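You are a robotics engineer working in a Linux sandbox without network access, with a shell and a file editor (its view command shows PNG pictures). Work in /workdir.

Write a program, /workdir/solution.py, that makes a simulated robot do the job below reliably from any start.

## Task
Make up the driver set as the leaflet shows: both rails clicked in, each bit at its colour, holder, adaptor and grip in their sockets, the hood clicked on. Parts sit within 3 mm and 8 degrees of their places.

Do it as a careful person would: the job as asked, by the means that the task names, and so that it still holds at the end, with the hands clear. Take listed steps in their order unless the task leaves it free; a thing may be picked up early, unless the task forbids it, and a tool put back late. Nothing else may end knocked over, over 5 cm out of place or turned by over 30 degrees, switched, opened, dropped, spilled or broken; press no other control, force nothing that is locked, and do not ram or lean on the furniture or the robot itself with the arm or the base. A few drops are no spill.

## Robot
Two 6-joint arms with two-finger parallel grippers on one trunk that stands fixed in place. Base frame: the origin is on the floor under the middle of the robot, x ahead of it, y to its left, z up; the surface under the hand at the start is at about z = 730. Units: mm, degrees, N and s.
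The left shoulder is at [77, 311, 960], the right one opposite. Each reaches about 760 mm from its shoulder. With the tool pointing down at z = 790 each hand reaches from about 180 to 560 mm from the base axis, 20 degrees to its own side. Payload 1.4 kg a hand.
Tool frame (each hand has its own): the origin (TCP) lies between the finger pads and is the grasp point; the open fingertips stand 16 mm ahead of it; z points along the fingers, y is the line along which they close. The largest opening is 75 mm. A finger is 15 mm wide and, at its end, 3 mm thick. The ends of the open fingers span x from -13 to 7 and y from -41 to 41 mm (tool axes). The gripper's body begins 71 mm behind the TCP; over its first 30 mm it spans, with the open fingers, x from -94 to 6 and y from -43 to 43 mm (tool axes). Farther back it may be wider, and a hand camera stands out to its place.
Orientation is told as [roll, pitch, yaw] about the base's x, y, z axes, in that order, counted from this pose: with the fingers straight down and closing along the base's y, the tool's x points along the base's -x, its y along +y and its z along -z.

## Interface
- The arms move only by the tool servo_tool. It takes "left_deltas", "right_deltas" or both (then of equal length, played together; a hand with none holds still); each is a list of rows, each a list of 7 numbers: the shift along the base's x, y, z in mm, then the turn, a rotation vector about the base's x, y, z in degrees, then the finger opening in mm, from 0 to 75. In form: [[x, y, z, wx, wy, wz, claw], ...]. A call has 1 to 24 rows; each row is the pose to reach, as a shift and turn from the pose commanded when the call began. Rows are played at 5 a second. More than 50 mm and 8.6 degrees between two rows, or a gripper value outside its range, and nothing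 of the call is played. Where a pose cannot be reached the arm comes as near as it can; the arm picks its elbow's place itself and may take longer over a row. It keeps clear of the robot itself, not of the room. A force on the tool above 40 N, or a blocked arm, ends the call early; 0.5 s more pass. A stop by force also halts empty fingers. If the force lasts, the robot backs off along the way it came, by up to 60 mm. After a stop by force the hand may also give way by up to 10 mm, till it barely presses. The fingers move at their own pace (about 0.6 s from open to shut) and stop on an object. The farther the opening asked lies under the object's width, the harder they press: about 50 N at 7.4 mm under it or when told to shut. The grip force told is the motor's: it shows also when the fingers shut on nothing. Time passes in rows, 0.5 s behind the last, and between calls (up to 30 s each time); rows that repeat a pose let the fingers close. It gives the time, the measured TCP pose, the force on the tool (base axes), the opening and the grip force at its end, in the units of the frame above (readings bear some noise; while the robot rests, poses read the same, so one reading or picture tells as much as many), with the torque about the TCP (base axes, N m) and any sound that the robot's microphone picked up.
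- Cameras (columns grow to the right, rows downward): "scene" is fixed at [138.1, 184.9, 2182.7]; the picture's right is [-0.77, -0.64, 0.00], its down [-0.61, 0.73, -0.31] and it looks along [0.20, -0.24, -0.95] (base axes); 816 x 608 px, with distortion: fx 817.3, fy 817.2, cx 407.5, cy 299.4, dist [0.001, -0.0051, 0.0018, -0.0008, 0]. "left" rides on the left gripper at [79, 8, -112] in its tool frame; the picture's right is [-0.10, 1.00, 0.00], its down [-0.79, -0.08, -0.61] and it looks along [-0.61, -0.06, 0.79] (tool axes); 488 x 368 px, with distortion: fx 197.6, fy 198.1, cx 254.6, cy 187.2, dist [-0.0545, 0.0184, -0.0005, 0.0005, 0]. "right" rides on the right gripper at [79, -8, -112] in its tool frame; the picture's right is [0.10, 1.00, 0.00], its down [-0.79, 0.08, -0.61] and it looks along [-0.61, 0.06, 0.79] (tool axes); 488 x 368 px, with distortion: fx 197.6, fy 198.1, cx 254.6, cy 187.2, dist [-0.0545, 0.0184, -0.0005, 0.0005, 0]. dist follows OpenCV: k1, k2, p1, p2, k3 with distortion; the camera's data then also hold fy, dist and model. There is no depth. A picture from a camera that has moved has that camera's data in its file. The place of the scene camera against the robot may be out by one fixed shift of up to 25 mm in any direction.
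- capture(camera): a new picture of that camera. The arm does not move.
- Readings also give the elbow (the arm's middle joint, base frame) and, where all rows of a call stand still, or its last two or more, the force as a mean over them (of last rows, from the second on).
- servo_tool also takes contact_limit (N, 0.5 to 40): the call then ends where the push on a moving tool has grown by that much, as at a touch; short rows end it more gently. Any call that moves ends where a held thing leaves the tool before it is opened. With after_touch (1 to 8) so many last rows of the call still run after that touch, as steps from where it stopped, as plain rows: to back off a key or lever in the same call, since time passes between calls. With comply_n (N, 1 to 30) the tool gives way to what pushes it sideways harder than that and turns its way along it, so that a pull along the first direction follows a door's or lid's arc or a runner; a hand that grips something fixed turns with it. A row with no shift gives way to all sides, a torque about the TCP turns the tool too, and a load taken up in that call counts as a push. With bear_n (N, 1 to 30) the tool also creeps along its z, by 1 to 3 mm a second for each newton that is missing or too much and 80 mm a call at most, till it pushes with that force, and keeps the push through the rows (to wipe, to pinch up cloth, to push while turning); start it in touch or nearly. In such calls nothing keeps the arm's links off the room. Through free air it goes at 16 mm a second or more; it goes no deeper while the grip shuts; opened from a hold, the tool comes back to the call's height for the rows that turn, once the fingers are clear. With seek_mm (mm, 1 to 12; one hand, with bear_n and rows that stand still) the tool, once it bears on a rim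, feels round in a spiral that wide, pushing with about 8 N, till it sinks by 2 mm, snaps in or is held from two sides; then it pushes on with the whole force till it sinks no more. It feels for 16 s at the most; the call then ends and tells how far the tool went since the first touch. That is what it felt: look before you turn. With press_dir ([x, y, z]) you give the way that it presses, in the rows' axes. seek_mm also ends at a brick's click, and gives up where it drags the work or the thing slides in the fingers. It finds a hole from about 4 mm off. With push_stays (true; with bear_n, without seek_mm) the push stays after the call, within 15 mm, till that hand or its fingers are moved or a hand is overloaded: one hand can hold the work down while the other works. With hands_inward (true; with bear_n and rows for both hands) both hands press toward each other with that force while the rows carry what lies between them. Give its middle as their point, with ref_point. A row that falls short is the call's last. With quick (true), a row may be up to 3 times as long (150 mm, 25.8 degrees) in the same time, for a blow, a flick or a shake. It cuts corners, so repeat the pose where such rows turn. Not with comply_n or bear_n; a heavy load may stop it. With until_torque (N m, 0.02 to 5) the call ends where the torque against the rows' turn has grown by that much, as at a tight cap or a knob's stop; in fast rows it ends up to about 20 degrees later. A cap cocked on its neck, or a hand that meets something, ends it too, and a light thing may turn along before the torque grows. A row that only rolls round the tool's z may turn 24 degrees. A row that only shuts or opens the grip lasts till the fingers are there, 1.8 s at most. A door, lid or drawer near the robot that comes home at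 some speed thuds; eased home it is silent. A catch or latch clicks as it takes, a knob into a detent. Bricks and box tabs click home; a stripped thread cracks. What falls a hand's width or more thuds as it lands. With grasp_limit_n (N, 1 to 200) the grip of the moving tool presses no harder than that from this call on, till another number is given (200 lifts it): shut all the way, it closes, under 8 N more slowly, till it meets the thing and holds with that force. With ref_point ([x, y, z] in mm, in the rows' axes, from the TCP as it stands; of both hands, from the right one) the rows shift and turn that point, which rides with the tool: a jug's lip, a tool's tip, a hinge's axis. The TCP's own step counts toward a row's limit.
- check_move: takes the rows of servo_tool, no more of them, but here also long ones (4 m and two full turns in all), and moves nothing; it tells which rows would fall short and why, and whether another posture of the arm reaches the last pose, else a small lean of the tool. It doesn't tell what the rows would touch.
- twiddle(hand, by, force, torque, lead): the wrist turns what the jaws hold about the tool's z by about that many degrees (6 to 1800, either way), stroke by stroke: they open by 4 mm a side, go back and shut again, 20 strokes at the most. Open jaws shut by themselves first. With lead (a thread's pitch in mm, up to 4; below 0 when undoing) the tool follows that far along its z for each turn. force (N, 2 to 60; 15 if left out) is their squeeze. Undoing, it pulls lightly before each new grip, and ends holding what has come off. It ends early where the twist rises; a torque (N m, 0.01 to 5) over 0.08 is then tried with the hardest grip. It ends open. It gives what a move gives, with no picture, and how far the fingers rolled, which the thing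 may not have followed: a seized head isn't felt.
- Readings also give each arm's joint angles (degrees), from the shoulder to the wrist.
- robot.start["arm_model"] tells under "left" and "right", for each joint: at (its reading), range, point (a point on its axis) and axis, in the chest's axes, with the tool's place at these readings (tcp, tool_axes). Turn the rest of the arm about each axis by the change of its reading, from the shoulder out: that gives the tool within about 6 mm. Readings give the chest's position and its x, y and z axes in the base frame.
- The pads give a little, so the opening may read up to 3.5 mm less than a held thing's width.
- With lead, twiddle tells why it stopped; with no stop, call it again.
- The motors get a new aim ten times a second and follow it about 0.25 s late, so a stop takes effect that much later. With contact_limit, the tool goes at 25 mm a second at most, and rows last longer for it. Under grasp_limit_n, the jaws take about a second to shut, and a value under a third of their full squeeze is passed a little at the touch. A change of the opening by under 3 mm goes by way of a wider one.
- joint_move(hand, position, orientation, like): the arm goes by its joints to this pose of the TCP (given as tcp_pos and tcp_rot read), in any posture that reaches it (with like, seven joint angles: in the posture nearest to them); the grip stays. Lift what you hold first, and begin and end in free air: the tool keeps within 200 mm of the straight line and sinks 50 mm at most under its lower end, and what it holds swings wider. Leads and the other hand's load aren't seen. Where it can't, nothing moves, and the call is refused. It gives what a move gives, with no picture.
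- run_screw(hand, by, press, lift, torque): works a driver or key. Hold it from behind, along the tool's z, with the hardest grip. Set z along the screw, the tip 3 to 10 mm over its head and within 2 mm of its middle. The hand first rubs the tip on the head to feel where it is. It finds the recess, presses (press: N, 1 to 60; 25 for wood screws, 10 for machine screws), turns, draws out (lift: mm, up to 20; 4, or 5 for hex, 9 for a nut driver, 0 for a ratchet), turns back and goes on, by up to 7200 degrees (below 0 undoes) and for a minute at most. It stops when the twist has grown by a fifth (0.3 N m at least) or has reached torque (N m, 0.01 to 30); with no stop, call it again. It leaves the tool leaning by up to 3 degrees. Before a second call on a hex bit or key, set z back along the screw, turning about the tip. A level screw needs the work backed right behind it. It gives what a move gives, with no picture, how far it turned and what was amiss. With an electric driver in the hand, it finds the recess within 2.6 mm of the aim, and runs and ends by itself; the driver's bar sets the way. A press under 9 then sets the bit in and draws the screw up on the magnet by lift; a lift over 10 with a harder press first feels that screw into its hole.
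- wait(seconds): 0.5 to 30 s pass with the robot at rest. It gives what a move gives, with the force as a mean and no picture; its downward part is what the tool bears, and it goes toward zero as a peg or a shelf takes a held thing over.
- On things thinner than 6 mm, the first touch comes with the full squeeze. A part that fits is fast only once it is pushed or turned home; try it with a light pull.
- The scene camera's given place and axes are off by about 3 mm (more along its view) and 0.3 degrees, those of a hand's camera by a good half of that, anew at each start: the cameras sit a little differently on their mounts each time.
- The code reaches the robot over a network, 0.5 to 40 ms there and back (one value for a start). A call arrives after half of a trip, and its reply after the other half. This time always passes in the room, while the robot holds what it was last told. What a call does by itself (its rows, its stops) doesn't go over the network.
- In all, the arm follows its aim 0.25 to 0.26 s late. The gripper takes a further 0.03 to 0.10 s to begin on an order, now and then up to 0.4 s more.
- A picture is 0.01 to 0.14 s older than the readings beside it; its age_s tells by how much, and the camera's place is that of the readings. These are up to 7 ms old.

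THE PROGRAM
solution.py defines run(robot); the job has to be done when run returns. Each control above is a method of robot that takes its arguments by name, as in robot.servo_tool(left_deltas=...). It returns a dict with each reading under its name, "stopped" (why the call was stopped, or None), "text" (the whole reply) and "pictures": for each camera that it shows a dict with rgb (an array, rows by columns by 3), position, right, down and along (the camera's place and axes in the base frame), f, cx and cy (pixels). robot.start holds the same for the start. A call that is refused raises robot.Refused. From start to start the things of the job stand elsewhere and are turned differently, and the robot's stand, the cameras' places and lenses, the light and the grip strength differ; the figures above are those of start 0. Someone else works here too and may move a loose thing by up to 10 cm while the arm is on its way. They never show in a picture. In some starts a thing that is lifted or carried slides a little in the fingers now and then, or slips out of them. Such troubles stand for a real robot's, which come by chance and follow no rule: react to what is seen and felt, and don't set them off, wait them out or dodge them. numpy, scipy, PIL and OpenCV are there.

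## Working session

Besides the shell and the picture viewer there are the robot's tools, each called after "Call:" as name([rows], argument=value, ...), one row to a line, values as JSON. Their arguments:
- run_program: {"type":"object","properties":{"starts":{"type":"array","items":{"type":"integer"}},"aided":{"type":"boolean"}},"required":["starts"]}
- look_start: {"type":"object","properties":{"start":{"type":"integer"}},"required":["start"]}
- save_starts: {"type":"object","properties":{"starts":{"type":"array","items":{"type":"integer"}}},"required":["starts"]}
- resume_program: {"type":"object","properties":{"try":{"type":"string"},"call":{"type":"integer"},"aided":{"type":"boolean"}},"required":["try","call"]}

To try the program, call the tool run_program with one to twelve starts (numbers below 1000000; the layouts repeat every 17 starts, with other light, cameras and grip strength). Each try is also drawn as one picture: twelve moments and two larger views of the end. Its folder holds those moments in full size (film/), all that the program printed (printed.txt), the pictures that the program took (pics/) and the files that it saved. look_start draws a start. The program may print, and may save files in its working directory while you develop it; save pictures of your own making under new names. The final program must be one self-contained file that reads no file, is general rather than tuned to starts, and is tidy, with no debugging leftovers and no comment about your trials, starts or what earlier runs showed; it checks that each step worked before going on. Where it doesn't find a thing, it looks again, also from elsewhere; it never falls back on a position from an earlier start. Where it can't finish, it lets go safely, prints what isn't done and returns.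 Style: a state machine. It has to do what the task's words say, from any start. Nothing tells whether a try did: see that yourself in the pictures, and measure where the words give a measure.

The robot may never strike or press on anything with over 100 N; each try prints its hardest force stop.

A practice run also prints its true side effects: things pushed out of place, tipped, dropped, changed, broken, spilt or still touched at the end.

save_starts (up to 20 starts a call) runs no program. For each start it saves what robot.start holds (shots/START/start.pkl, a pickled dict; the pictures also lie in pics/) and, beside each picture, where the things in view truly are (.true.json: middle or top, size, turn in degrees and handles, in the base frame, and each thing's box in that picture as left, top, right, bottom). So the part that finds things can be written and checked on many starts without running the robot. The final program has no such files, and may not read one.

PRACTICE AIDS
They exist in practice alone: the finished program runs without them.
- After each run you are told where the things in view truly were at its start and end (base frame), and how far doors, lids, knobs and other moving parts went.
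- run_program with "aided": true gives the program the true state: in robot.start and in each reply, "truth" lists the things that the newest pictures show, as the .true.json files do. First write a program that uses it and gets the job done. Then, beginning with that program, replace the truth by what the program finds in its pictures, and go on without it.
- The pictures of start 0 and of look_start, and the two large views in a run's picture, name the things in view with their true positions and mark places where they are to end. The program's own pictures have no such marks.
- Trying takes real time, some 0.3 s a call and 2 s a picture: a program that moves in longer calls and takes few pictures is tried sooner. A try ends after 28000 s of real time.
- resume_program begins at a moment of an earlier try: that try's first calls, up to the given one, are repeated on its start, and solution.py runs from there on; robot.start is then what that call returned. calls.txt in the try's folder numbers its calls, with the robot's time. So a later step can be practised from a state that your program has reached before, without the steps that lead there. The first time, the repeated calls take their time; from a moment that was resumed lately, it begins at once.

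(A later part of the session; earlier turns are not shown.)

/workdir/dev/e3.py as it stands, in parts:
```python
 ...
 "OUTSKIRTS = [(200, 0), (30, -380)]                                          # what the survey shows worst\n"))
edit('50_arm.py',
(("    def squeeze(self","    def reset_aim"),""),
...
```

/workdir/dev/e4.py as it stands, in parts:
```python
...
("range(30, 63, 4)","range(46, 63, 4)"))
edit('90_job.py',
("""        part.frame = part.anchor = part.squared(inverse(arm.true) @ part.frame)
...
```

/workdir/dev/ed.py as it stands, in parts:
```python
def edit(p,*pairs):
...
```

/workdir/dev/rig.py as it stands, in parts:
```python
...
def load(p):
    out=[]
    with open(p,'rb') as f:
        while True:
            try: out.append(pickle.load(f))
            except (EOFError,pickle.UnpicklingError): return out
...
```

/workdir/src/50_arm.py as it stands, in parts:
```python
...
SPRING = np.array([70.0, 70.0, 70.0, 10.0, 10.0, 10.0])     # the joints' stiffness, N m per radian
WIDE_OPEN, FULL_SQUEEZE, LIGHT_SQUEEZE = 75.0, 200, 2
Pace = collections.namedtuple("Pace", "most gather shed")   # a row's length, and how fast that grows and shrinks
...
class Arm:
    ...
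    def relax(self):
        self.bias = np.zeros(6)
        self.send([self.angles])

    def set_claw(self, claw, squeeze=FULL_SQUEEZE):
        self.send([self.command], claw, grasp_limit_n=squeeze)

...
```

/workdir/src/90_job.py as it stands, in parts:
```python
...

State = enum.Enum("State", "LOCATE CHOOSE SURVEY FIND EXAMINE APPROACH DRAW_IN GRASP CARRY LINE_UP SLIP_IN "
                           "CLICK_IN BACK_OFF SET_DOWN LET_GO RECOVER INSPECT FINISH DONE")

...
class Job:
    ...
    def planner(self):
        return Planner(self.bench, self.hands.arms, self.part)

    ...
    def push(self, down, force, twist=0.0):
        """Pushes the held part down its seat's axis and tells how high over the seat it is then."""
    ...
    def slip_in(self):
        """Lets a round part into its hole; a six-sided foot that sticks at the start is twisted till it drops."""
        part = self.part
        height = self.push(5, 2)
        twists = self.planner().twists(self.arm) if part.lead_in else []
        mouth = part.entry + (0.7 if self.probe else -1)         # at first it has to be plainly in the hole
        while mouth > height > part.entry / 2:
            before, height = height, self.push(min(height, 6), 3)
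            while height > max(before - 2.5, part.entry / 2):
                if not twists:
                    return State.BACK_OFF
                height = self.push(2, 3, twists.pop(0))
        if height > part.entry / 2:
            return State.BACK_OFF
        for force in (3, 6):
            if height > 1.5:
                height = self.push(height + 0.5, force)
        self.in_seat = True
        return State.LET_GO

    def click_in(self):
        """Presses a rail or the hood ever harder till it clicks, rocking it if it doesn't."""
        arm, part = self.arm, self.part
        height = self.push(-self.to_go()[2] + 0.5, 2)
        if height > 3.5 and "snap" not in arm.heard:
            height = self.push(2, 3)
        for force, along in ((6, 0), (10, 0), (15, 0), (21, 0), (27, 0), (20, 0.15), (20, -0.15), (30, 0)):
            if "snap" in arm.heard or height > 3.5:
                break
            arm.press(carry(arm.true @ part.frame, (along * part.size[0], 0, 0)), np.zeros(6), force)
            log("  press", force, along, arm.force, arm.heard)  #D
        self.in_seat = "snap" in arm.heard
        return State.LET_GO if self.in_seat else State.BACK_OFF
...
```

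```bash
cd /workdir; . dev/env.sh; python3 - <<'EOF'
from ed import edit
edit('90_job.py',
('''CARRY LINE_UP SLIP_IN "
                           "CLICK_IN''','''CARRY LINE_UP SLIP_IN "
                           "SQUARE_UP CLICK_IN'''),
('''        mouth = part.entry + (0.7''','''        square = not part.lead_in or (part.keyed and part.tries == 1)
        mouth = part.entry + (0.7'''),
('''                height = self.push(2, 3, twists.pop(0))
''','''                height, square = self.push(2, 3, twists.pop(0)), False
'''),
('''        self.in_seat = True
        return State.LET_GO

''','''        self.in_seat = True
        return State.LET_GO if square else State.SQUARE_UP

    def square_up(self):
        """Brings a six-sided foot to the middle of its play: it is turned to the end of it, where it slips in
        a light grip, and half as far back."""
        twists = self.planner().twists(self.arm)[:3]
        ahead = [twist for twist in twists if twist == twists[0]]
        self.arm.relax()
        self.arm.set_claw(0, SLIPPING_SQUEEZE)
        for twist in ahead + [-sum(ahead) / 4] * 2:
            self.push(0, 0, twist)
        return State.LET_GO

'''))
edit('50_arm.py',('WIDE_OPEN, FULL_SQUEEZE, LIGHT_SQUEEZE = 75.0, 200, 2','WIDE_OPEN, FULL_SQUEEZE, SLIPPING_SQUEEZE, LIGHT_SQUEEZE = 75.0, 200, 6, 2'))
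EOF
cd ..; python3 build.py; python3 - <<'EOF'
import sys;sys.path.insert(0,'/workdir/dev')
from ds import *
for d in sorted(glob.glob('/workdir/runs/034*')):
    C=load(d+'/calls.pkl');last={}
    for c in C:
        for t in c[2].get('truth') or []: last[t['name']]=t
    print(d[-2:],{n[:4]:t['tilt'] for n,t in last.items() if t.get('tilt',0)})
EOF
```

```text
2499 lines
68 {'blue': 90}
72 {'blue': 90}
73 {'blue': 90}
75 {'blue': 90}
76 {'blue': 90}
80 {'blue': 90}
82 {'blue': 90}
83 {'blue': 90}
93 {'blue': 90}
99 {'blue': 90}
```

```bash
cd /workdir; ls; cat dev/var.txt dev/limit.txt; wc -l src/*.py
```

```text
build.py
dev
final_v027.py
pics
runs
shots
solution.py
src
src_v016
src_v021
src_v022
src_v023
src_v024
src_v027
src_v028
start0
v
dict()
dict(setbacks=10,calls=1500,real=3500)
     1 src/05_dev.py
    94 src/10_geom.py
   104 src/20_solid.py
   116 src/25_parts.py
   298 src/30_vision.py
    99 src/32_relief.py
   231 src/34_kinds.py
   275 src/36_finder.py
    82 src/40_chain.py
   251 src/50_arm.py
   258 src/60_bench.py
   165 src/70_plan.py
   105 src/80_hands.py
   420 src/90_job.py
  2499 total
```

```bash
cd /workdir; cat src/90_job.py
```

```text
# ---------------------------------------------------------------------------------------------
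# The job, as a state machine: each state is a method that returns the next state.
# ---------------------------------------------------------------------------------------------

State = enum.Enum("State", "LOCATE CHOOSE SURVEY FIND EXAMINE APPROACH DRAW_IN GRASP CARRY LINE_UP SLIP_IN "
                           "SQUARE_UP CLICK_IN BACK_OFF SET_DOWN LET_GO RECOVER INSPECT FINISH DONE")

SURVEY = [(10, 230), (140, 80), (140, -100), (-20, -140), (110, -290), (-60, -320)]     # points on the board
TOUR = [(x, y) for x in (-140, 30, 200) for y in range(-420, 421, 140)]
OUTSKIRTS = [(200, 0), (30, -380)]                                          # what the survey shows worst
GRASP_WEIGHTS = np.diag([0.7, 0.7, 0.7, 0.25, 0.25, 0.15])                  # how much each kind of error matters
HOVER = 3.0                                                                 # over a rim, while lining up
PROBES = [(0.3, 0), (1.6, 0), (-1.1, 0), (0.3, 0), (0.3, 1.2), (0.3, -1.2), (3, 0), (-2.6, 0)]     # along the pads, across
MOST_TRIES, MOST_STATES = 24, 900
GRACE = 20                                  # states for putting a part down and getting clear, when giving up
PRESENT, SEATED = 0.9, 2.8                  # how plainly a part has to show in its seat, and how near to it


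class Job:
    def __init__(self, robot):
        self.robot, self.bench = robot, Bench()
        self.hands = Hands(robot, self.bench)
        self.parts, self.hood = self.bench.parts, self.bench.parts[-1]
        self.part = self.arm = self.grasp_row = self.stroke = self.way = None
        self.final = self.inspected = self.in_seat = False
        self.probe = self.states = 0
        self.sights = collections.deque()   # what is still to be looked at: point, height, roll

    def run(self):
        state, grace = State.LOCATE, GRACE
        while state is not State.DONE and grace > 0:
            self.states += 1
            grace -= self.giving_up
            log(state.name, self.part and self.part.name, self.arm and self.arm.side)  #D
            try:
                state = getattr(self, state.name.lower())()
            except (Setback, self.robot.Refused) as trouble:
                log("SETBACK", trouble)  #D
                state = State.RECOVER
            if halt(): break  #D
        undone = [part.name for part in self.parts if not part.seated]
        print("Not in place: " + ", ".join(undone) if undone else "The set is made up.")

    @property
    def giving_up(self):
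        return self.states > MOST_STATES or any(part.tries > MOST_TRIES and not part.seated for part in self.parts)

    def planner(self):
        return Planner(self.bench, self.hands.arms, self.part)

    def locate(self):
        """Finds the board from afar, by whichever camera shows it."""
        for camera in ("scene", "left", "right") * 2:
            if self.bench.locate(View(self.robot.capture(camera=camera)["pictures"][camera])):
                self.sights.extend((self.bench.on_board(x, y), 105, 0) for x, y in SURVEY)
                return State.CHOOSE
        return State.DONE

    def choose(self):
        """Takes up the next part in the leaflet's order, once it is known where everything is."""
        self.parts[:] = [part for part in self.parts if part.seated or part.tries <= MOST_TRIES - 2 or not VAR.get('drops') or log("SKIP", part.name)]  #D
        waiting = [part for part in self.parts if not part.seated]
        if not waiting or self.giving_up:
            return State.FINISH
        if self.sights:
            return State.SURVEY
        lost = [part for part in waiting if not part.found and not part.searches]
        self.part = self.bench.sought = (lost + waiting)[0]
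        if not self.part.found:
            return State.FIND
        if isinstance(self.part, Rail) and self.part.unread:
            return State.EXAMINE
        return State.INSPECT if self.part is self.hood and not self.inspected else State.APPROACH

    def survey(self):
        """Looks at the next stretch of the bench from near by."""
        self.hands.look_at(*self.sights.popleft())
        if self.part is not None and self.part.found:
            self.sights.clear()
            self.part.searches = 0
        return State.CHOOSE

    def find(self):
        """Plans a search for the part: where it was last, around there, and then all over the table."""
        part, bench = self.part, self.bench
        last = part.lost_at if part.frame is None else part.centre
        if last is None:
            points = [bench.on_board(x, y) for x, y in OUTSKIRTS[::1 if isinstance(part, Rail) else -1] + SURVEY]
        else:
            points = [np.r_[last[:2], bench.top] + turn(EZ * 90 * k) @ (55, 55, 0) * (k > 0) for k in range(5)]
        points += sorted((bench.on_board(x, y) for x, y in TOUR), key=lambda point: length(point - points[0]))
        height, roll = ((100, 15), (95, -65), (125, -20), (95, 65))[part.finds % 4]
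        self.sights.extend((point, height, roll) for point in points)
        part.tries += 1 + 4 * (part.searches > 0)
        part.searches, part.finds = part.searches + 1, part.finds + 1
        return State.SURVEY

    def examine(self):
        """Looks at a rail whose holes have not shown from several sides, to tell which way up it lies."""
        rail = self.part
        for roll in (0, 65, -65):
            if rail.found and rail.unread:
                self.hands.look_at(rail.centre, 90, roll, 60)
        return State.APPROACH if rail.found else State.CHOOSE

    def approach(self):
        """Brings a hand over the part and makes sure that it is still there and can be taken as planned."""
        part = self.part
        part.tries += 1
        planner = self.planner()
        self.stroke = planner.stroke()
        if self.stroke is not None:
            return State.DRAW_IN
        choice = planner.pick()
        if choice is None:
            part.found = False
            return State.CHOOSE
        self.arm, self.grasp_row = choice
        tool, width, _, self.final, _ = self.grasp_row
        planned = part.frame
        log("  pick", self.arm.side, describe(part.frame @ tool), self.final, self.arm.solve(part.frame @ tool)[1])  #D
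        self.hands.travel(self.arm, opened(planned @ tool, PICK_GAP), width + 2 * PICK_GAP)
        self.bench.look(self.arm)
        if not part.found or length(step_between(planned, part.frame)) > 14:
            return State.CHOOSE
        lifted = shifted(part.frame, EZ)[None]
        free = np.isfinite(self.planner().costs(self.arm, lifted, Grasps([self.grasp_row]), PICK_GAP)).all()
        return State.GRASP if free else State.CHOOSE

    def draw_in(self):
        """Draws a part that lies far off nearer, with the shut fingers hooked behind it."""
        self.arm, tool, shift = self.stroke
        arm, part, planned = self.arm, self.part, self.part.frame
        log("  stroke", arm.side, describe(part.frame @ tool), shift, arm.solve(part.frame @ tool)[1])  #D

        def goal():
            return shifted(part.frame @ tool, (HOOK + 4) * EZ)

        self.hands.travel(arm, goal(), 0)
        self.bench.look(arm)
        if part.found and length(step_between(planned, part.frame)) < 14:
            part.strokes += 1
            self.hands.descend(arm, goal())
            self.hands.align(arm, goal, np.zeros(3), GRASP_WEIGHTS, 0.7, 2)
            end = shifted(part.frame @ tool, shift - EZ * length(shift) / 12)      # a hand that draws back rises
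            arm.move([part.frame @ tool, end], CREEPING)
            log("  drawn", step_between(end, arm.true))  #D
            part.rivals = [(frame, False, 0) for frame in (shifted(part.frame, shift), part.frame)]
            part.frame = part.rivals[0][0]
            self.hands.rise(arm)
            self.bench.look(arm)
        return State.CHOOSE

    def grasp(self):
        """Shuts the jaws on the part and lifts it."""
        arm, part, (tool, width, *_) = self.arm, self.part, self.grasp_row
        part.misses.append((arm.side, tool))

        def goal(back=0.0):
            ready = opened(part.frame @ tool, PICK_GAP)
            return shifted(ready, back * upward(ready))

        points = hand_at(goal()[None], [arm.claw])[0]
        on_floor = (points[:, 2] - self.bench.ground.under(points)).min() < 1.5
        stand_off = RUN_IN * abs(goal()[2, 1]) * on_floor       # sloping jaws come to the floor short of the part
        self.hands.descend(arm, goal(stand_off))
        if self.hands.align(arm, lambda: goal(stand_off), np.zeros(3), GRASP_WEIGHTS, 0.5, 3) > 3:
            raise Setback("the hand did not get to the part")
        closing = step_between(goal(), part.frame @ tool)
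        if on_floor:
            self.hands.feel_floor(arm, goal()[:3, 3] - 0.6 * closing[:3] * (1, 1, 0))
        if length(closing) > 2:
            arm.press(arm.true[:3, 3], closing, FLOOR_PUSH * on_floor, width)
        arm.set_claw(0)
        if on_floor:
            off, along = arm.true[:3, 3] - (part.frame @ tool)[:3, 3], unit(np.cross(arm.true[:3, 1], EZ))
            part.frame = shifted(part.frame, off - along * (along @ off))
        self.check_kind()
        held = inverse(arm.true) @ part.frame
        by_edges = arm.opening > part.width + 0.6
        part.frame = part.anchor = shifted(held, -EY * carry(held, part.middle)) if by_edges else part.squared(held)
        part.set_held(True)
        part.askew, arm.load, self.probe = False, part, 0
        log("  shut", arm.opening, part.frame[:3, 3])  #D
        self.check_load()
        self.hands.rise(arm)
        self.check_load()
        self.bench.look(arm)
        log("  lifted", arm.opening)  #D
        part.misses.pop()
        return State.CARRY

    def check_kind(self):
        """Tells from the width between the jaws whether they have the part, and which way round."""
        arm, part = self.arm, self.part
        if isinstance(part, Rail):
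            if arm.opening > part.width:
                raise Setback("the jaws hold the rail by its edges")
            part.turn_right(lambda frame: abs(part.breadth(inverse(arm.true) @ frame) - arm.opening - 1) < 1)
        elif part.lead_in and arm.opening > part.width - 0.95 and not part.refuted_at(part.centre):
            part.refuted.append(part.centre)
            for peg in self.bench.lying():
                peg.found = peg.seated or not peg.lead_in or (peg.keyed and peg is not part)
            raise Setback("the jaws have something wider")

    def check_load(self):
        arm, part = self.arm, self.arm.load
        if arm.opening < part.breadth(part.frame) - 6:
            part.lost_at, part.frame, arm.load = arm.true[:3, 3], None, None
            part.found = part.keyed = False
            part.set_held(False)
            raise Setback("the jaws are empty")

    def carry(self):
        """Takes the part over its seat, or over a place where it can be taken anew."""
        arm, part = self.arm, self.part
        self.way = self.planner().delivery(arm, self.final and not self.giving_up)
        if self.way is None:
            raise Setback("there is no room for the part")
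        planned = part.frame
        log("  way", self.way.cost, "seat" if self.way.rest is None else carry(inverse(self.bench.board.frame), self.way.rest[:3, 3]), describe(self.way.release @ inverse(planned)), arm.solve(self.way.release @ inverse(planned))[1])  #D
        self.hands.travel(arm, self.way.release @ inverse(planned))
        self.check_load()
        placed = self.bench.look(arm)
        if length(step_between(planned, part.frame)) > 3.5:
            return State.CARRY
        if self.way.rest is not None:
            return State.SET_DOWN
        if not placed:
            raise Setback("the picture does not show the case")
        self.hands.descend(arm, self.over_rim(HOVER + 1))
        return State.LINE_UP

    def seat(self):
        """Where the held part is aimed: at its seat, or a little beside it once it has missed."""
        along, across = np.multiply(PROBES[self.probe], max(1, self.part.span / 110))
        heading = turn(EZ * azimuth(self.arm.true[:, 1]))
        return shifted(self.bench.nearest_seat(self.part, self.way.release), heading @ (across, along, 0))

    def to_go(self):
        """The step from where the held part is to its seat."""
        return step_between(self.arm.true @ self.part.frame, self.seat())

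    def slant(self):
        """The way up from the seat along the arc on which the shoulder lowers the part, for each mm of height."""
        swing = self.arm.swing(self.seat()[:3, 3])
        return swing / swing[2]

    def over_rim(self, height=HOVER):
        return shifted(self.seat(), EZ * self.part.entry + self.slant() * height) @ inverse(self.part.frame)

    def line_up(self):
        """Brings the part's foot just over the rim of its place and dips it in."""
        arm, part = self.arm, self.part
        weights = np.diag(part.weights)
        weights[:2, 2] = -part.weights[:2] * self.slant()[:2]
        if self.hands.align(arm, self.over_rim, part.frame[:3, 3], weights, 0.22, 3) > 2.5:
            raise Setback("the part did not get over its place")
        arm.heard = ""
        arm.dip(self.seat()[:3, 3], -self.to_go()[2] - part.entry + 2.5)
        log("  dip ->", -self.to_go())  #D
        return State.SLIP_IN if isinstance(part, Peg) else State.CLICK_IN

    def push(self, down, force, twist=0.0):
        """Pushes the held part down its seat's axis and tells how high over the seat it is then."""
        arm, part, step = self.arm, self.part, self.to_go().clip(-0.8, 0.8)
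        step[2], step[5] = -down, step[5] if isinstance(part, Block) else twist
        arm.press((arm.true @ part.frame)[:3, 3], step, force)
        self.check_load()
        self.bench.look(arm, survey=False)
        log("  push", down, force, twist, "->", -self.to_go(), arm.force, arm.heard)  #D
        return -self.to_go()[2]

    def slip_in(self):
        """Lets a round part into its hole; a six-sided foot that sticks at the start is twisted till it drops."""
        part = self.part
        height = self.push(5, 2)
        twists = self.planner().twists(self.arm) if part.lead_in else []
        square = not part.lead_in or (part.keyed and part.tries == 1)
        mouth = part.entry + (0.7 if self.probe else -1)         # at first it has to be plainly in the hole
        while mouth > height > part.entry / 2:
            before, height = height, self.push(min(height, 6), 3)
            while height > max(before - 2.5, part.entry / 2):
                if not twists:
                    return State.BACK_OFF
                height, square = self.push(2, 3, twists.pop(0)), False
        if height > part.entry / 2:
            return State.BACK_OFF
        for force in (3, 6):
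            if height > 1.5:
                height = self.push(height + 0.5, force)
        self.in_seat = True
        return State.LET_GO if square else State.SQUARE_UP

    def square_up(self):
        """Brings a six-sided foot to the middle of its play: it is turned to the end of it, where it slips in
        a light grip, and half as far back."""
        twists = self.planner().twists(self.arm)[:3]
        ahead = [twist for twist in twists if twist == twists[0]]
        self.arm.relax()
        self.arm.set_claw(0, SLIPPING_SQUEEZE)
        for twist in ahead + [-sum(ahead) / 4] * 2:
            self.push(0, 0, twist)
        return State.LET_GO

    def click_in(self):
        """Presses a rail or the hood ever harder till it clicks, rocking it if it doesn't."""
        arm, part = self.arm, self.part
        height = self.push(-self.to_go()[2] + 0.5, 2)
        if height > 3.5 and "snap" not in arm.heard:
            height = self.push(2, 3)
        for force, along in ((6, 0), (10, 0), (15, 0), (21, 0), (27, 0), (20, 0.15), (20, -0.15), (30, 0)):
            if "snap" in arm.heard or height > 3.5:
                break
            arm.press(carry(arm.true @ part.frame, (along * part.size[0], 0, 0)), np.zeros(6), force)
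            log("  press", force, along, arm.force, arm.heard)  #D
        self.in_seat = "snap" in arm.heard
        return State.LET_GO if self.in_seat else State.BACK_OFF

    def back_off(self):
        """Lifts a part that did not go in, to try a little beside. When all of that fails it is taken anew."""
        arm = self.arm
        arm.relax()
        arm.move([shifted(arm.true, EZ * max(self.to_go()[2] + self.part.entry + HOVER + 1, 3))], CREEPING)
        self.check_load()
        self.probe = (self.probe + 1) % len(PROBES)
        if not self.probe:
            self.final = False
            raise Setback("the part does not go in")
        return State.LINE_UP if self.probe % 3 else State.CARRY

    def set_down(self):
        """Stands the part on open ground, from where it is taken anew."""
        arm, part = self.arm, self.part

        def goal():
            return shifted(self.way.release, 1.5 * EZ) @ inverse(part.frame)

        self.hands.descend(arm, goal())
        self.hands.align(arm, goal, part.frame[:3, 3], np.diag([0.2, 0.2, 0.3, 0.6, 0.6, 0.1]), 0.4, 2)
        low = carry(arm.true @ part.frame, part.shape.cloud)[:, 2].min() - self.bench.ground.under(self.way.rest[:3, 3])
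        arm.press(arm.true[:3, 3], (0, 0, -low - 0.5, 0, 0, 0), 1)
        return State.LET_GO

    def let_go(self):
        """Opens the jaws, draws the hand back and looks whether the part has stayed."""
        arm, part = self.arm, self.part
        arm.relax()
        if not self.in_seat:                # pads that spring back from a full squeeze can flick a part over
            arm.set_claw(0, LIGHT_SQUEEZE)
        frame, claw = arm.true @ part.frame, part.breadth(part.frame) + 2 * LEAVE_GAP
        part.seated = part.found = self.in_seat
        part.frame = frame if part.seated else pose(np.r_[frame[:2, 3], self.way.rest[2, 3]], self.way.rest[:3, :3])
        part.set_held(False)
        part.misses, part.rivals, arm.load, self.in_seat = [], [(part.frame, False, 0)], None, False
        if isinstance(part, Rail):
            part.clues = [(frame[:3, 2], 0.5)]
        arm.set_claw(claw)
        if abs(arm.true[2, 1]) > 0.7:       # the lower finger slides out level from under a part that tips
            arm.move([shifted(arm.true, 14 * unit(upward(arm.true) * (1, 1, 0)))], CREEPING)
        self.hands.rise(arm)
        if self.bench.look(arm) and part.seated and isinstance(part, Peg):
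            for told in self.bench.check_seats(arm, [part]).values():
                if told[0] < PRESENT or length(told[1:]) > SEATED:
                    return State.INSPECT
        return State.CHOOSE

    def recover(self):
        """Gets the hands back into free air after a setback, and finds out whether the part is still held."""
        if self.part is not None and not self.sights:
            self.part.tries += 1
        for arm in self.hands.arms:
            if arm.adrift:
                arm.reset_aim(shifted(arm.true, 3 * EZ))
            if arm.load is not None:
                arm.set_claw(0)
                self.check_load()
            elif not arm.parked and self.part is not None:
                arm.set_claw(max(arm.claw, self.part.width + 2 * LEAVE_GAP))
            self.hands.rise(arm)
        if self.arm is None or self.arm.load is None:
            return State.INSPECT if isinstance(self.part, Peg) and self.part.frame is None else State.CHOOSE
        self.final = self.final and self.part.tries % 4 != 0
        self.bench.look(self.arm)
        return State.CARRY

    def inspect(self):
        """Looks the set over from three places. What is missing or stands proud has to be done again; a part that
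        has slipped may have fallen into its seat."""
        pegs = [part for part in self.parts if isinstance(part, Peg)]
        verdicts = collections.defaultdict(list)
        for y in (60, 0, -60):
            arm = self.hands.look_at(self.bench.on_board(0, y), 95)
            expected = [peg for peg in pegs if peg.seated or (peg is self.part and not peg.found)]
            for part, told in self.bench.check_seats(arm, expected).items() if arm else []:
                verdicts[part].append(told)
        for part, told in verdicts.items():
            shows, *off = np.mean(sorted(told, key=lambda values: values[0])[-2:], axis=0)      # the two plainest
            if shows > PRESENT:
                part.frame, part.found = shifted(self.bench.seat_of(part), off), True
            elif part.seated:
                part.found = False
            part.seated = shows > PRESENT and length(off) < SEATED
        self.inspected = all(part.seated for part in pegs)
        return State.CHOOSE

    def finish(self):
        """Leaves both hands empty and clear of the bench."""
        for arm in self.hands.arms:
            self.hands.park(arm)
        return State.DONE


def run(robot):
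    robot = wrap(robot)  #D
    Job(robot).run()
    finish()  #D
def describe(T): return "l%d t%d" % (np.degrees(np.arctan2(-T[2, 0], -T[2, 2])), np.degrees(np.arcsin(T[2, 1])))  #D
```

Call:
run_program(starts=[103,104,105,108,111,112,113,115,118,116], aided=true)

```text
start 103: the program ran to its end; ended at 786 s after 534 calls; force stops 0; side effects: none; picture: runs/035_start103/film.png
truly, at the start (base frame, mm): red collar bit middle [510.0, 180.0, 765.0], turned -90.0 degrees; orange collar bit middle [450.0, 140.0, 765.0], turned -90.0 degrees; yellow collar bit middle [510.0, 100.0, 765.0], turned -90.0 degrees; green collar bit middle [450.0, 220.0, 765.0], turned -90.0 degrees; blue collar bit middle [450.0, 100.0, 765.0], turned -90.0 degrees; purple collar bit middle [510.0, 140.0, 765.0], turned -90.0 degrees; pink collar bit middle [450.0, 180.0, 765.0], turned -90.0 degrees; white collar bit middle [510.0, 220.0, 765.0], turned -90.0 degrees; silver bit holder middle [435.0, -315.0, 767.0], turned -90.0 degrees; gold socket adaptor middle [356.0, -278.0, 752.0], turned -84.0 degrees; stubby grip middle [412.0, -364.0, 765.0], turned 132.0 degrees; bit rail middle [645.0, -58.0, 747.0], turned 115.0 degrees; bit rail middle [594.0, -197.0, 747.0], turned 99.0 degrees; clear hood middle [530.0, -335.0, 770.0], turned -90.0 degrees; driver case middle [470.0, -80.0, 749.0], turned -90.0 degrees; blue plug middle [458.0, 622.0, 736.0], turned -90.0 degrees
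truly, at the end (base frame, mm): red collar bit middle [477.0, 0.0, 773.0], turned 150.0 degrees; orange collar bit middle [477.0, -22.0, 773.0], turned -90.0 degrees; yellow collar bit middle [476.0, -44.0, 773.0], turned -88.0 degrees; green collar bit middle [477.0, -66.0, 773.0], turned -150.0 degrees; blue collar bit middle [476.0, -94.0, 773.0], turned -30.0 degrees; purple collar bit middle [477.0, -116.0, 773.0], turned -90.0 degrees; pink collar bit middle [477.0, -138.0, 773.0], turned -90.0 degrees; white collar bit middle [477.0, -160.0, 773.0], turned -150.0 degrees; silver bit holder middle [453.0, -20.0, 773.0], turned 150.0 degrees; gold socket adaptor middle [452.0, -80.0, 768.0], turned -24.0 degrees; stubby grip middle [453.0, -140.0, 771.0], turned -180.0 degrees; bit rail middle [476.0, -33.0, 753.0], turned 90.0 degrees; bit rail middle [476.0, -127.0, 753.0], turned -90.0 degrees; clear hood middle [464.0, -80.0, 776.0], turned 90.0 degrees; blue plug middle [458.0, 622.0, 736.0], turned -90.0 degrees; driver case middle [469.0, -80.0, 749.0], turned -90.0 degrees
The set is made up.

start 104: the program ran to its end; ended at 799 s after 538 calls; force stops 0; side effects: none; picture: runs/035_start104/film.png
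truly, at the start (base frame, mm): red collar bit middle [560.0, 230.0, 765.0], turned -90.0 degrees; orange collar bit middle [500.0, 190.0, 765.0], turned -90.0 degrees; yellow collar bit middle [560.0, 150.0, 765.0], turned -90.0 degrees; green collar bit middle [500.0, 270.0, 765.0], turned -90.0 degrees; blue collar bit middle [500.0, 150.0, 765.0], turned -90.0 degrees; purple collar bit middle [560.0, 190.0, 765.0], turned -90.0 degrees; pink collar bit middle [500.0, 230.0, 765.0], turned -90.0 degrees; white collar bit middle [560.0, 270.0, 765.0], turned -90.0 degrees; silver bit holder middle [485.0, -265.0, 767.0], turned -90.0 degrees; gold socket adaptor middle [411.0, -137.0, 752.0], turned 133.0 degrees; stubby grip middle [401.0, -331.0, 755.0], turned -176.0 degrees; bit rail middle [663.0, 7.0, 747.0], turned -8.0 degrees; bit rail middle [622.0, -50.0, 747.0], turned -19.0 degrees; clear hood middle [561.0, -298.0, 770.0], turned -73.0 degrees; driver case middle [520.0, -30.0, 749.0], turned -90.0 degrees; driver set board middle [560.0, -30.0, 742.0], turned -90.0 degrees
truly, at the end (base frame, mm): red collar bit middle [526.0, 50.0, 773.0], turned -92.0 degrees; orange collar bit middle [526.0, 28.0, 773.0], turned -90.0 degrees; yellow collar bit middle [526.0, 6.0, 773.0], turned -90.0 degrees; green collar bit middle [526.0, -16.0, 773.0], turned -150.0 degrees; blue collar bit middle [526.0, -44.0, 773.0], turned -30.0 degrees; purple collar bit middle [526.0, -66.0, 773.0], turned -30.0 degrees; pink collar bit middle [526.0, -88.0, 773.0], turned -149.0 degrees; white collar bit middle [526.0, -110.0, 773.0], turned 86.0 degrees; silver bit holder middle [502.0, 30.0, 773.0], turned -151.0 degrees; gold socket adaptor middle [502.0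, -30.0, 768.0], turned 97.0 degrees; stubby grip middle [502.0, -90.0, 771.0], turned 154.0 degrees; bit rail middle [526.0, -77.0, 753.0], turned -90.0 degrees; bit rail middle [526.0, 17.0, 753.0], turned 90.0 degrees; clear hood middle [514.0, -30.0, 776.0], turned 90.0 degrees; blue plug middle [508.0, 672.0, 736.0], turned -90.0 degrees
The set is made up.

start 105: the program ran to its end; ended at 732 s after 505 calls; force stops 0; side effects: none; picture: runs/035_start105/film.png
truly, at the start (base frame, mm): red collar bit middle [510.0, 130.0, 765.0], turned -90.0 degrees; orange collar bit middle [450.0, 90.0, 765.0], turned -90.0 degrees; yellow collar bit middle [510.0, 50.0, 765.0], turned -90.0 degrees; green collar bit middle [450.0, 170.0, 765.0], turned -90.0 degrees; blue collar bit middle [450.0, 50.0, 765.0], turned -90.0 degrees; purple collar bit middle [510.0, 90.0, 765.0], turned -90.0 degrees; pink collar bit middle [450.0, 130.0, 765.0], turned -90.0 degrees; white collar bit middle [510.0, 170.0, 765.0], turned -90.0 degrees; silver bit holder middle [435.0, -365.0, 767.0], turned -90.0 degrees; gold socket adaptor middle [400.0, -343.0, 762.0], turned 88.0 degrees; stubby grip middle [394.0, -467.0, 765.0], turned 48.0 degrees; bit rail middle [573.0, -48.0, 747.0], turned -105.0 degrees; bit rail middle [627.0, -194.0, 747.0], turned -168.0 degrees; clear hood middle [578.0, -400.0, 770.0], turned 150.0 degrees; driver case middle [470.0, -130.0, 749.0], turned -90.0 degrees; driver set board middle [510.0, -130.0, 742.0], turned -90.0 degrees
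truly, at the end (base frame, mm): red collar bit middle [476.0, -50.0, 773.0], turned 150.0 degrees; orange collar bit middle [476.0, -72.0, 773.0], turned -92.0 degrees; yellow collar bit middle [476.0, -94.0, 773.0], turned -28.0 degrees; green collar bit middle [476.0, -116.0, 773.0], turned -29.0 degrees; blue collar bit middle [476.0, -144.0, 773.0], turned -30.0 degrees; purple collar bit middle [476.0, -166.0, 773.0], turned -28.0 degrees; pink collar bit middle [476.0, -188.0, 773.0], turned -30.0 degrees; white collar bit middle [476.0, -210.0, 773.0], turned -150.0 degrees; silver bit holder middle [452.0, -70.0, 773.0], turned -30.0 degrees; gold socket adaptor middle [452.0, -130.0, 768.0], turned 29.0 degrees; stubby grip middle [452.0, -190.0, 771.0], turned 15.0 degrees; bit rail middle [476.0, -177.0, 753.0], turned -90.0 degrees; bit rail middle [476.0, -83.0, 753.0], turned -90.0 degrees; clear hood middle [464.0, -130.0, 776.0], turned -90.0 degrees; blue plug middle [458.0, 572.0, 736.0], turned -90.0 degrees; driver case middle [469.0, -130.0, 749.0], turned -90.0 degrees
The set is made up.

start 108: the program ran to its end; ended at 645 s after 456 calls; force stops 0; side effects: none; picture: runs/035_start108/film.png
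truly, at the start (base frame, mm): red collar bit middle [510.0, 130.0, 765.0], turned -90.0 degrees; orange collar bit middle [450.0, 90.0, 765.0], turned -90.0 degrees; yellow collar bit middle [510.0, 50.0, 765.0], turned -90.0 degrees; green collar bit middle [450.0, 170.0, 765.0], turned -90.0 degrees; blue collar bit middle [450.0, 50.0, 765.0], turned -90.0 degrees; purple collar bit middle [510.0, 90.0, 765.0], turned -90.0 degrees; pink collar bit middle [450.0, 130.0, 765.0], turned -90.0 degrees; white collar bit middle [510.0, 170.0, 765.0], turned -90.0 degrees; silver bit holder middle [435.0, -365.0, 767.0], turned -90.0 degrees; gold socket adaptor middle [375.0, -226.0, 762.0], turned -145.0 degrees; stubby grip middle [476.0, -443.0, 765.0], turned 98.0 degrees; bit rail middle [599.0, 26.0, 747.0], turned 125.0 degrees; bit rail middle [596.0, -180.0, 747.0], turned 165.0 degrees; clear hood middle [530.0, -385.0, 770.0], turned -90.0 degrees; driver case middle [470.0, -130.0, 749.0], turned -90.0 degrees; blue plug middle [458.0, 572.0, 736.0], turned -90.0 degrees
truly, at the end (base frame, mm): red collar bit middle [476.0, -51.0, 773.0], turned -30.0 degrees; orange collar bit middle [476.0, -73.0, 773.0], turned -90.0 degrees; yellow collar bit middle [476.0, -95.0, 773.0], turned -30.0 degrees; green collar bit middle [476.0, -117.0, 773.0], turned -29.0 degrees; blue collar bit middle [476.0, -145.0, 773.0], turned -29.0 degrees; purple collar bit middle [476.0, -167.0, 773.0], turned -28.0 degrees; pink collar bit middle [476.0, -189.0, 773.0], turned -30.0 degrees; white collar bit middle [476.0, -211.0, 773.0], turned -149.0 degrees; silver bit holder middle [452.0, -71.0, 773.0], turned -151.0 degrees; gold socket adaptor middle [452.0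, -131.0, 768.0], turned -82.0 degrees; stubby grip middle [452.0, -191.0, 771.0], turned 89.0 degrees; bit rail middle [476.0, -84.0, 753.0], turned 90.0 degrees; bit rail middle [476.0, -178.0, 753.0], turned -90.0 degrees; clear hood middle [464.0, -131.0, 776.0], turned 90.0 degrees; blue plug middle [458.0, 572.0, 736.0], turned -90.0 degrees; driver case middle [469.0, -131.0, 749.0], turned -90.0 degrees
The set is made up.

start 111: the program ran to its end; ended at 1817 s after 1183 calls; force stops 0; side effects: bit hood is still touched; picture: runs/035_start111/film.png
truly, at the start (base frame, mm): red collar bit middle [510.0, 230.0, 765.0], turned -90.0 degrees; orange collar bit middle [450.0, 190.0, 765.0], turned -90.0 degrees; yellow collar bit middle [510.0, 150.0, 765.0], turned -90.0 degrees; green collar bit middle [450.0, 270.0, 765.0], turned -90.0 degrees; blue collar bit middle [450.0, 150.0, 765.0], turned -90.0 degrees; purple collar bit middle [510.0, 190.0, 765.0], turned -90.0 degrees; pink collar bit middle [450.0, 230.0, 765.0], turned -90.0 degrees; white collar bit middle [510.0, 270.0, 765.0], turned -90.0 degrees; silver bit holder middle [435.0, -265.0, 767.0], turned -90.0 degrees; gold socket adaptor middle [414.0, -235.0, 762.0], turned 89.0 degrees; stubby grip middle [468.0, -409.0, 765.0], turned -9.0 degrees; bit rail middle [614.0, 68.0, 747.0], turned 159.0 degrees; bit rail middle [618.0, -46.0, 747.0], turned 7.0 degrees; clear hood middle [559.0, -312.0, 770.0], turned -70.0 degrees; driver case middle [470.0, -30.0, 749.0], turned -90.0 degrees; driver set board middle [510.0, -30.0, 742.0], turned -90.0 degrees
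truly, at the end (base frame, mm): red collar bit middle [479.0, 49.0, 773.0], turned 90.0 degrees; orange collar bit middle [479.0, 27.0, 773.0], turned -90.0 degrees; yellow collar bit middle [448.0, -38.0, 768.0], turned -64.0 degrees; green collar bit middle [479.0, -17.0, 773.0], turned -90.0 degrees; blue collar bit middle [478.0, -45.0, 773.0], turned -150.0 degrees; purple collar bit middle [479.0, -67.0, 773.0], turned -150.0 degrees; pink collar bit middle [479.0, -89.0, 773.0], turned -89.0 degrees; white collar bit middle [479.0, -111.0, 773.0], turned 87.0 degrees; silver bit holder middle [454.0, 29.0, 773.0], turned -30.0 degrees; gold socket adaptor middle [479.0, 5.0, 771.0], turned 26.0 degrees; stubby grip middle [456.0, -91.0, 771.0], turned 58.0 degrees; bit rail middle [478.0, -78.0, 753.0], turned 90.0 degrees; bit rail middle [479.0, 16.0, 753.0], turned 90.0 degrees; clear hood middle [463.0, -30.0, 784.0], turned 90.0 degrees; driver case middle [471.0, -31.0, 749.0], turned -90.0 degrees; driver set board middle [511.0, -30.0, 742.0], turned -90.0 degrees
Not in place: hood

start 112: the program ran to its end; ended at 751 s after 527 calls; force stops 0; side effects: none; picture: runs/035_start112/film.png
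truly, at the start (base frame, mm): red collar bit middle [510.0, 230.0, 765.0], turned -90.0 degrees; orange collar bit middle [450.0, 190.0, 765.0], turned -90.0 degrees; yellow collar bit middle [510.0, 150.0, 765.0], turned -90.0 degrees; green collar bit middle [450.0, 270.0, 765.0], turned -90.0 degrees; blue collar bit middle [450.0, 150.0, 765.0], turned -90.0 degrees; purple collar bit middle [510.0, 190.0, 765.0], turned -90.0 degrees; pink collar bit middle [450.0, 230.0, 765.0], turned -90.0 degrees; white collar bit middle [510.0, 270.0, 765.0], turned -90.0 degrees; silver bit holder middle [435.0, -265.0, 767.0], turned -90.0 degrees; gold socket adaptor middle [414.0, -212.0, 762.0], turned 146.0 degrees; stubby grip middle [485.0, -425.0, 765.0], turned 3.0 degrees; bit rail middle [638.0, 40.0, 747.0], turned 0.0 degrees; bit rail middle [619.0, -193.0, 747.0], turned 94.0 degrees; clear hood middle [596.0, -338.0, 770.0], turned 2.0 degrees; driver case middle [470.0, -30.0, 749.0], turned -90.0 degrees; driver set board middle [510.0, -30.0, 742.0], turned -90.0 degrees
truly, at the end (base frame, mm): red collar bit middle [476.0, 50.0, 773.0], turned -91.0 degrees; orange collar bit middle [476.0, 28.0, 773.0], turned -90.0 degrees; yellow collar bit middle [476.0, 6.0, 773.0], turned -90.0 degrees; green collar bit middle [476.0, -16.0, 773.0], turned -92.0 degrees; blue collar bit middle [476.0, -44.0, 773.0], turned -150.0 degrees; purple collar bit middle [476.0, -66.0, 773.0], turned 152.0 degrees; pink collar bit middle [476.0, -89.0, 773.0], turned -90.0 degrees; white collar bit middle [476.0, -110.0, 773.0], turned -149.0 degrees; silver bit holder middle [452.0, 30.0, 773.0], turned -30.0 degrees; gold socket adaptor middle [452.0, -30.0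, 768.0], turned 103.0 degrees; stubby grip middle [452.0, -90.0, 771.0], turned 93.0 degrees; bit rail middle [476.0, 17.0, 753.0], turned -90.0 degrees; bit rail middle [476.0, -77.0, 753.0], turned 90.0 degrees; clear hood middle [464.0, -30.0, 776.0], turned 90.0 degrees
The set is made up.

start 113: the program ran to its end; ended at 629 s after 414 calls; force stops 0; side effects: none; picture: runs/035_start113/film.png
truly, at the start (base frame, mm): red collar bit middle [510.0, 280.0, 765.0], turned -90.0 degrees; orange collar bit middle [450.0, 240.0, 765.0], turned -90.0 degrees; yellow collar bit middle [510.0, 200.0, 765.0], turned -90.0 degrees; green collar bit middle [450.0, 320.0, 765.0], turned -90.0 degrees; blue collar bit middle [450.0, 200.0, 765.0], turned -90.0 degrees; purple collar bit middle [510.0, 240.0, 765.0], turned -90.0 degrees; pink collar bit middle [450.0, 280.0, 765.0], turned -90.0 degrees; white collar bit middle [510.0, 320.0, 765.0], turned -90.0 degrees; silver bit holder middle [435.0, -215.0, 767.0], turned -90.0 degrees; gold socket adaptor middle [391.0, -97.0, 762.0], turned 104.0 degrees; stubby grip middle [389.0, -304.0, 765.0], turned -168.0 degrees; bit rail middle [572.0, 124.0, 747.0], turned -132.0 degrees; bit rail middle [593.0, -62.0, 747.0], turned -22.0 degrees; clear hood middle [556.0, -258.0, 770.0], turned -49.0 degrees; blue plug middle [458.0, 722.0, 736.0], turned -90.0 degrees; driver case middle [470.0, 20.0, 749.0], turned -90.0 degrees
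truly, at the end (base frame, mm): red collar bit middle [476.0, 99.0, 773.0], turned -149.0 degrees; orange collar bit middle [476.0, 77.0, 773.0], turned 90.0 degrees; yellow collar bit middle [476.0, 55.0, 773.0], turned 151.0 degrees; green collar bit middle [477.0, 33.0, 773.0], turned 150.0 degrees; blue collar bit middle [476.0, 5.0, 773.0], turned -90.0 degrees; purple collar bit middle [476.0, -17.0, 773.0], turned -90.0 degrees; pink collar bit middle [476.0, -39.0, 773.0], turned 149.0 degrees; white collar bit middle [476.0, -61.0, 773.0], turned 149.0 degrees; silver bit holder middle [452.0, 79.0, 773.0], turned -29.0 degrees; gold socket adaptor middle [452.0, 19.0, 768.0], turned 161.0 degrees; stubby grip middle [452.0, -41.0, 771.0], turned -100.0 degrees; bit rail middle [476.0, 66.0, 753.0], turned 90.0 degrees; bit rail middle [476.0, -28.0, 753.0], turned -90.0 degrees; clear hood middle [464.0, 19.0, 776.0], turned 90.0 degrees
The set is made up.

start 115: the program ran to its end; ended at 782 s after 522 calls; force stops 0; side effects: none; picture: runs/035_start115/film.png
truly, at the start (base frame, mm): red collar bit middle [510.0, 180.0, 765.0], turned -90.0 degrees; orange collar bit middle [450.0, 140.0, 765.0], turned -90.0 degrees; yellow collar bit middle [510.0, 100.0, 765.0], turned -90.0 degrees; green collar bit middle [450.0, 220.0, 765.0], turned -90.0 degrees; blue collar bit middle [450.0, 100.0, 765.0], turned -90.0 degrees; purple collar bit middle [510.0, 140.0, 765.0], turned -90.0 degrees; pink collar bit middle [450.0, 180.0, 765.0], turned -90.0 degrees; white collar bit middle [510.0, 220.0, 765.0], turned -90.0 degrees; silver bit holder middle [435.0, -315.0, 767.0], turned -90.0 degrees; gold socket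 adaptor middle [472.0, -270.0, 762.0], turned 19.0 degrees; stubby grip middle [348.0, -383.0, 755.0], turned 115.0 degrees; bit rail middle [578.0, 41.0, 747.0], turned -84.0 degrees; bit rail middle [589.0, -127.0, 747.0], turned -54.0 degrees; clear hood middle [542.0, -310.0, 770.0], turned 80.0 degrees; blue plug middle [458.0, 622.0, 736.0], turned -90.0 degrees; driver case middle [470.0, -80.0, 749.0], turned -90.0 degrees
truly, at the end (base frame, mm): red collar bit middle [476.0, -1.0, 773.0], turned -30.0 degrees; orange collar bit middle [476.0, -23.0, 773.0], turned -90.0 degrees; yellow collar bit middle [477.0, -45.0, 773.0], turned 147.0 degrees; green collar bit middle [476.0, -67.0, 773.0], turned -153.0 degrees; blue collar bit middle [476.0, -95.0, 773.0], turned -92.0 degrees; purple collar bit middle [476.0, -117.0, 773.0], turned -31.0 degrees; pink collar bit middle [476.0, -139.0, 773.0], turned -90.0 degrees; white collar bit middle [476.0, -161.0, 773.0], turned -150.0 degrees; silver bit holder middle [452.0, -21.0, 773.0], turned 149.0 degrees; gold socket adaptor middle [452.0, -81.0, 768.0], turned 98.0 degrees; stubby grip middle [452.0, -141.0, 771.0], turned -157.0 degrees; bit rail middle [476.0, -34.0, 753.0], turned -90.0 degrees; bit rail middle [476.0, -128.0, 753.0], turned 90.0 degrees; clear hood middle [464.0, -81.0, 776.0], turned 90.0 degrees; blue plug middle [458.0, 622.0, 736.0], turned -90.0 degrees
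The set is made up.

start 118: the program ran to its end; ended at 742 s after 497 calls; force stops 0; side effects: none; picture: runs/035_start118/film.png
truly, at the start (base frame, mm): red collar bit middle [510.0, 280.0, 765.0], turned -90.0 degrees; orange collar bit middle [450.0, 240.0, 765.0], turned -90.0 degrees; yellow collar bit middle [510.0, 200.0, 765.0], turned -90.0 degrees; blue collar bit middle [450.0, 200.0, 765.0], turned -90.0 degrees; purple collar bit middle [510.0, 240.0, 765.0], turned -90.0 degrees; pink collar bit middle [450.0, 280.0, 765.0], turned -90.0 degrees; white collar bit middle [510.0, 320.0, 765.0], turned -90.0 degrees; silver bit holder middle [435.0, -215.0, 767.0], turned -90.0 degrees; gold socket adaptor middle [405.0, -183.0, 762.0], turned 144.0 degrees; stubby grip middle [480.0, -302.0, 765.0], turned -69.0 degrees; bit rail middle [630.0, 47.0, 747.0], turned -61.0 degrees; bit rail middle [585.0, -111.0, 747.0], turned 129.0 degrees; clear hood middle [590.0, -268.0, 770.0], turned 84.0 degrees; driver case middle [470.0, 20.0, 749.0], turned -90.0 degrees; driver set board middle [510.0, 20.0, 742.0], turned -90.0 degrees
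truly, at the end (base frame, mm): red collar bit middle [476.0, 99.0, 773.0], turned 89.0 degrees; orange collar bit middle [476.0, 77.0, 773.0], turned 89.0 degrees; yellow collar bit middle [477.0, 55.0, 773.0], turned 150.0 degrees; green collar bit middle [477.0, 33.0, 773.0], turned -90.0 degrees; blue collar bit middle [476.0, 5.0, 773.0], turned -151.0 degrees; purple collar bit middle [476.0, -17.0, 773.0], turned 151.0 degrees; pink collar bit middle [476.0, -39.0, 773.0], turned -89.0 degrees; white collar bit middle [476.0, -61.0, 773.0], turned 149.0 degrees; silver bit holder middle [452.0, 79.0, 773.0], turned 29.0 degrees; gold socket adaptor middle [452.0, 19.0, 768.0], turned -101.0 degrees; stubby grip middle [453.0, -41.0, 771.0], turned -2.0 degrees; bit rail middle [476.0, 66.0, 753.0], turned -90.0 degrees; bit rail middle [476.0, -28.0, 753.0], turned -90.0 degrees; clear hood middle [464.0, 19.0, 776.0], turned 90.0 degrees; blue plug middle [458.0, 722.0, 736.0], turned -90.0 degrees
The set is made up.

start 116: the program ran to its end; ended at 945 s after 627 calls; force stops 0; side effects: none; picture: runs/035_start116/film.png
truly, at the start (base frame, mm): red collar bit middle [560.0, 130.0, 765.0], turned -90.0 degrees; orange collar bit middle [500.0, 90.0, 765.0], turned -90.0 degrees; yellow collar bit middle [560.0, 50.0, 765.0], turned -90.0 degrees; green collar bit middle [500.0, 170.0, 765.0], turned -90.0 degrees; blue collar bit middle [500.0, 50.0, 765.0], turned -90.0 degrees; purple collar bit middle [560.0, 90.0, 765.0], turned -90.0 degrees; pink collar bit middle [500.0, 130.0, 765.0], turned -90.0 degrees; white collar bit middle [560.0, 170.0, 765.0], turned -90.0 degrees; silver bit holder middle [485.0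, -365.0, 767.0], turned -90.0 degrees; gold socket adaptor middle [469.0, -262.0, 762.0], turned -38.0 degrees; stubby grip middle [478.0, -485.0, 765.0], turned -172.0 degrees; bit rail middle [728.0, -113.0, 738.0], turned -99.0 degrees; bit rail middle [591.0, -157.0, 747.0], turned -91.0 degrees; clear hood middle [609.0, -332.0, 770.0], turned -14.0 degrees; driver case middle [520.0, -130.0, 749.0], turned -90.0 degrees; driver set board middle [560.0, -130.0, 742.0], turned -90.0 degrees
truly, at the end (base frame, mm): red collar bit middle [526.0, -50.0, 773.0], turned -150.0 degrees; orange collar bit middle [526.0, -72.0, 773.0], turned -30.0 degrees; yellow collar bit middle [526.0, -94.0, 773.0], turned -30.0 degrees; green collar bit middle [526.0, -116.0, 773.0], turned -30.0 degrees; blue collar bit middle [526.0, -144.0, 773.0], turned -90.0 degrees; purple collar bit middle [526.0, -166.0, 773.0], turned -90.0 degrees; pink collar bit middle [526.0, -188.0, 773.0], turned -90.0 degrees; white collar bit middle [526.0, -210.0, 773.0], turned -90.0 degrees; silver bit holder middle [502.0, -70.0, 773.0], turned -150.0 degrees; gold socket adaptor middle [502.0, -130.0, 768.0], turned 38.0 degrees; stubby grip middle [502.0, -190.0, 771.0], turned -124.0 degrees; bit rail middle [526.0, -177.0, 753.0], turned -90.0 degrees; bit rail middle [526.0, -83.0, 753.0], turned -90.0 degrees; clear hood middle [514.0, -130.0, 776.0], turned 90.0 degrees; blue plug middle [508.0, 572.0, 736.0], turned -90.0 degrees; driver case middle [519.0, -130.0, 749.0], turned -90.0 degrees
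The set is made up.
```

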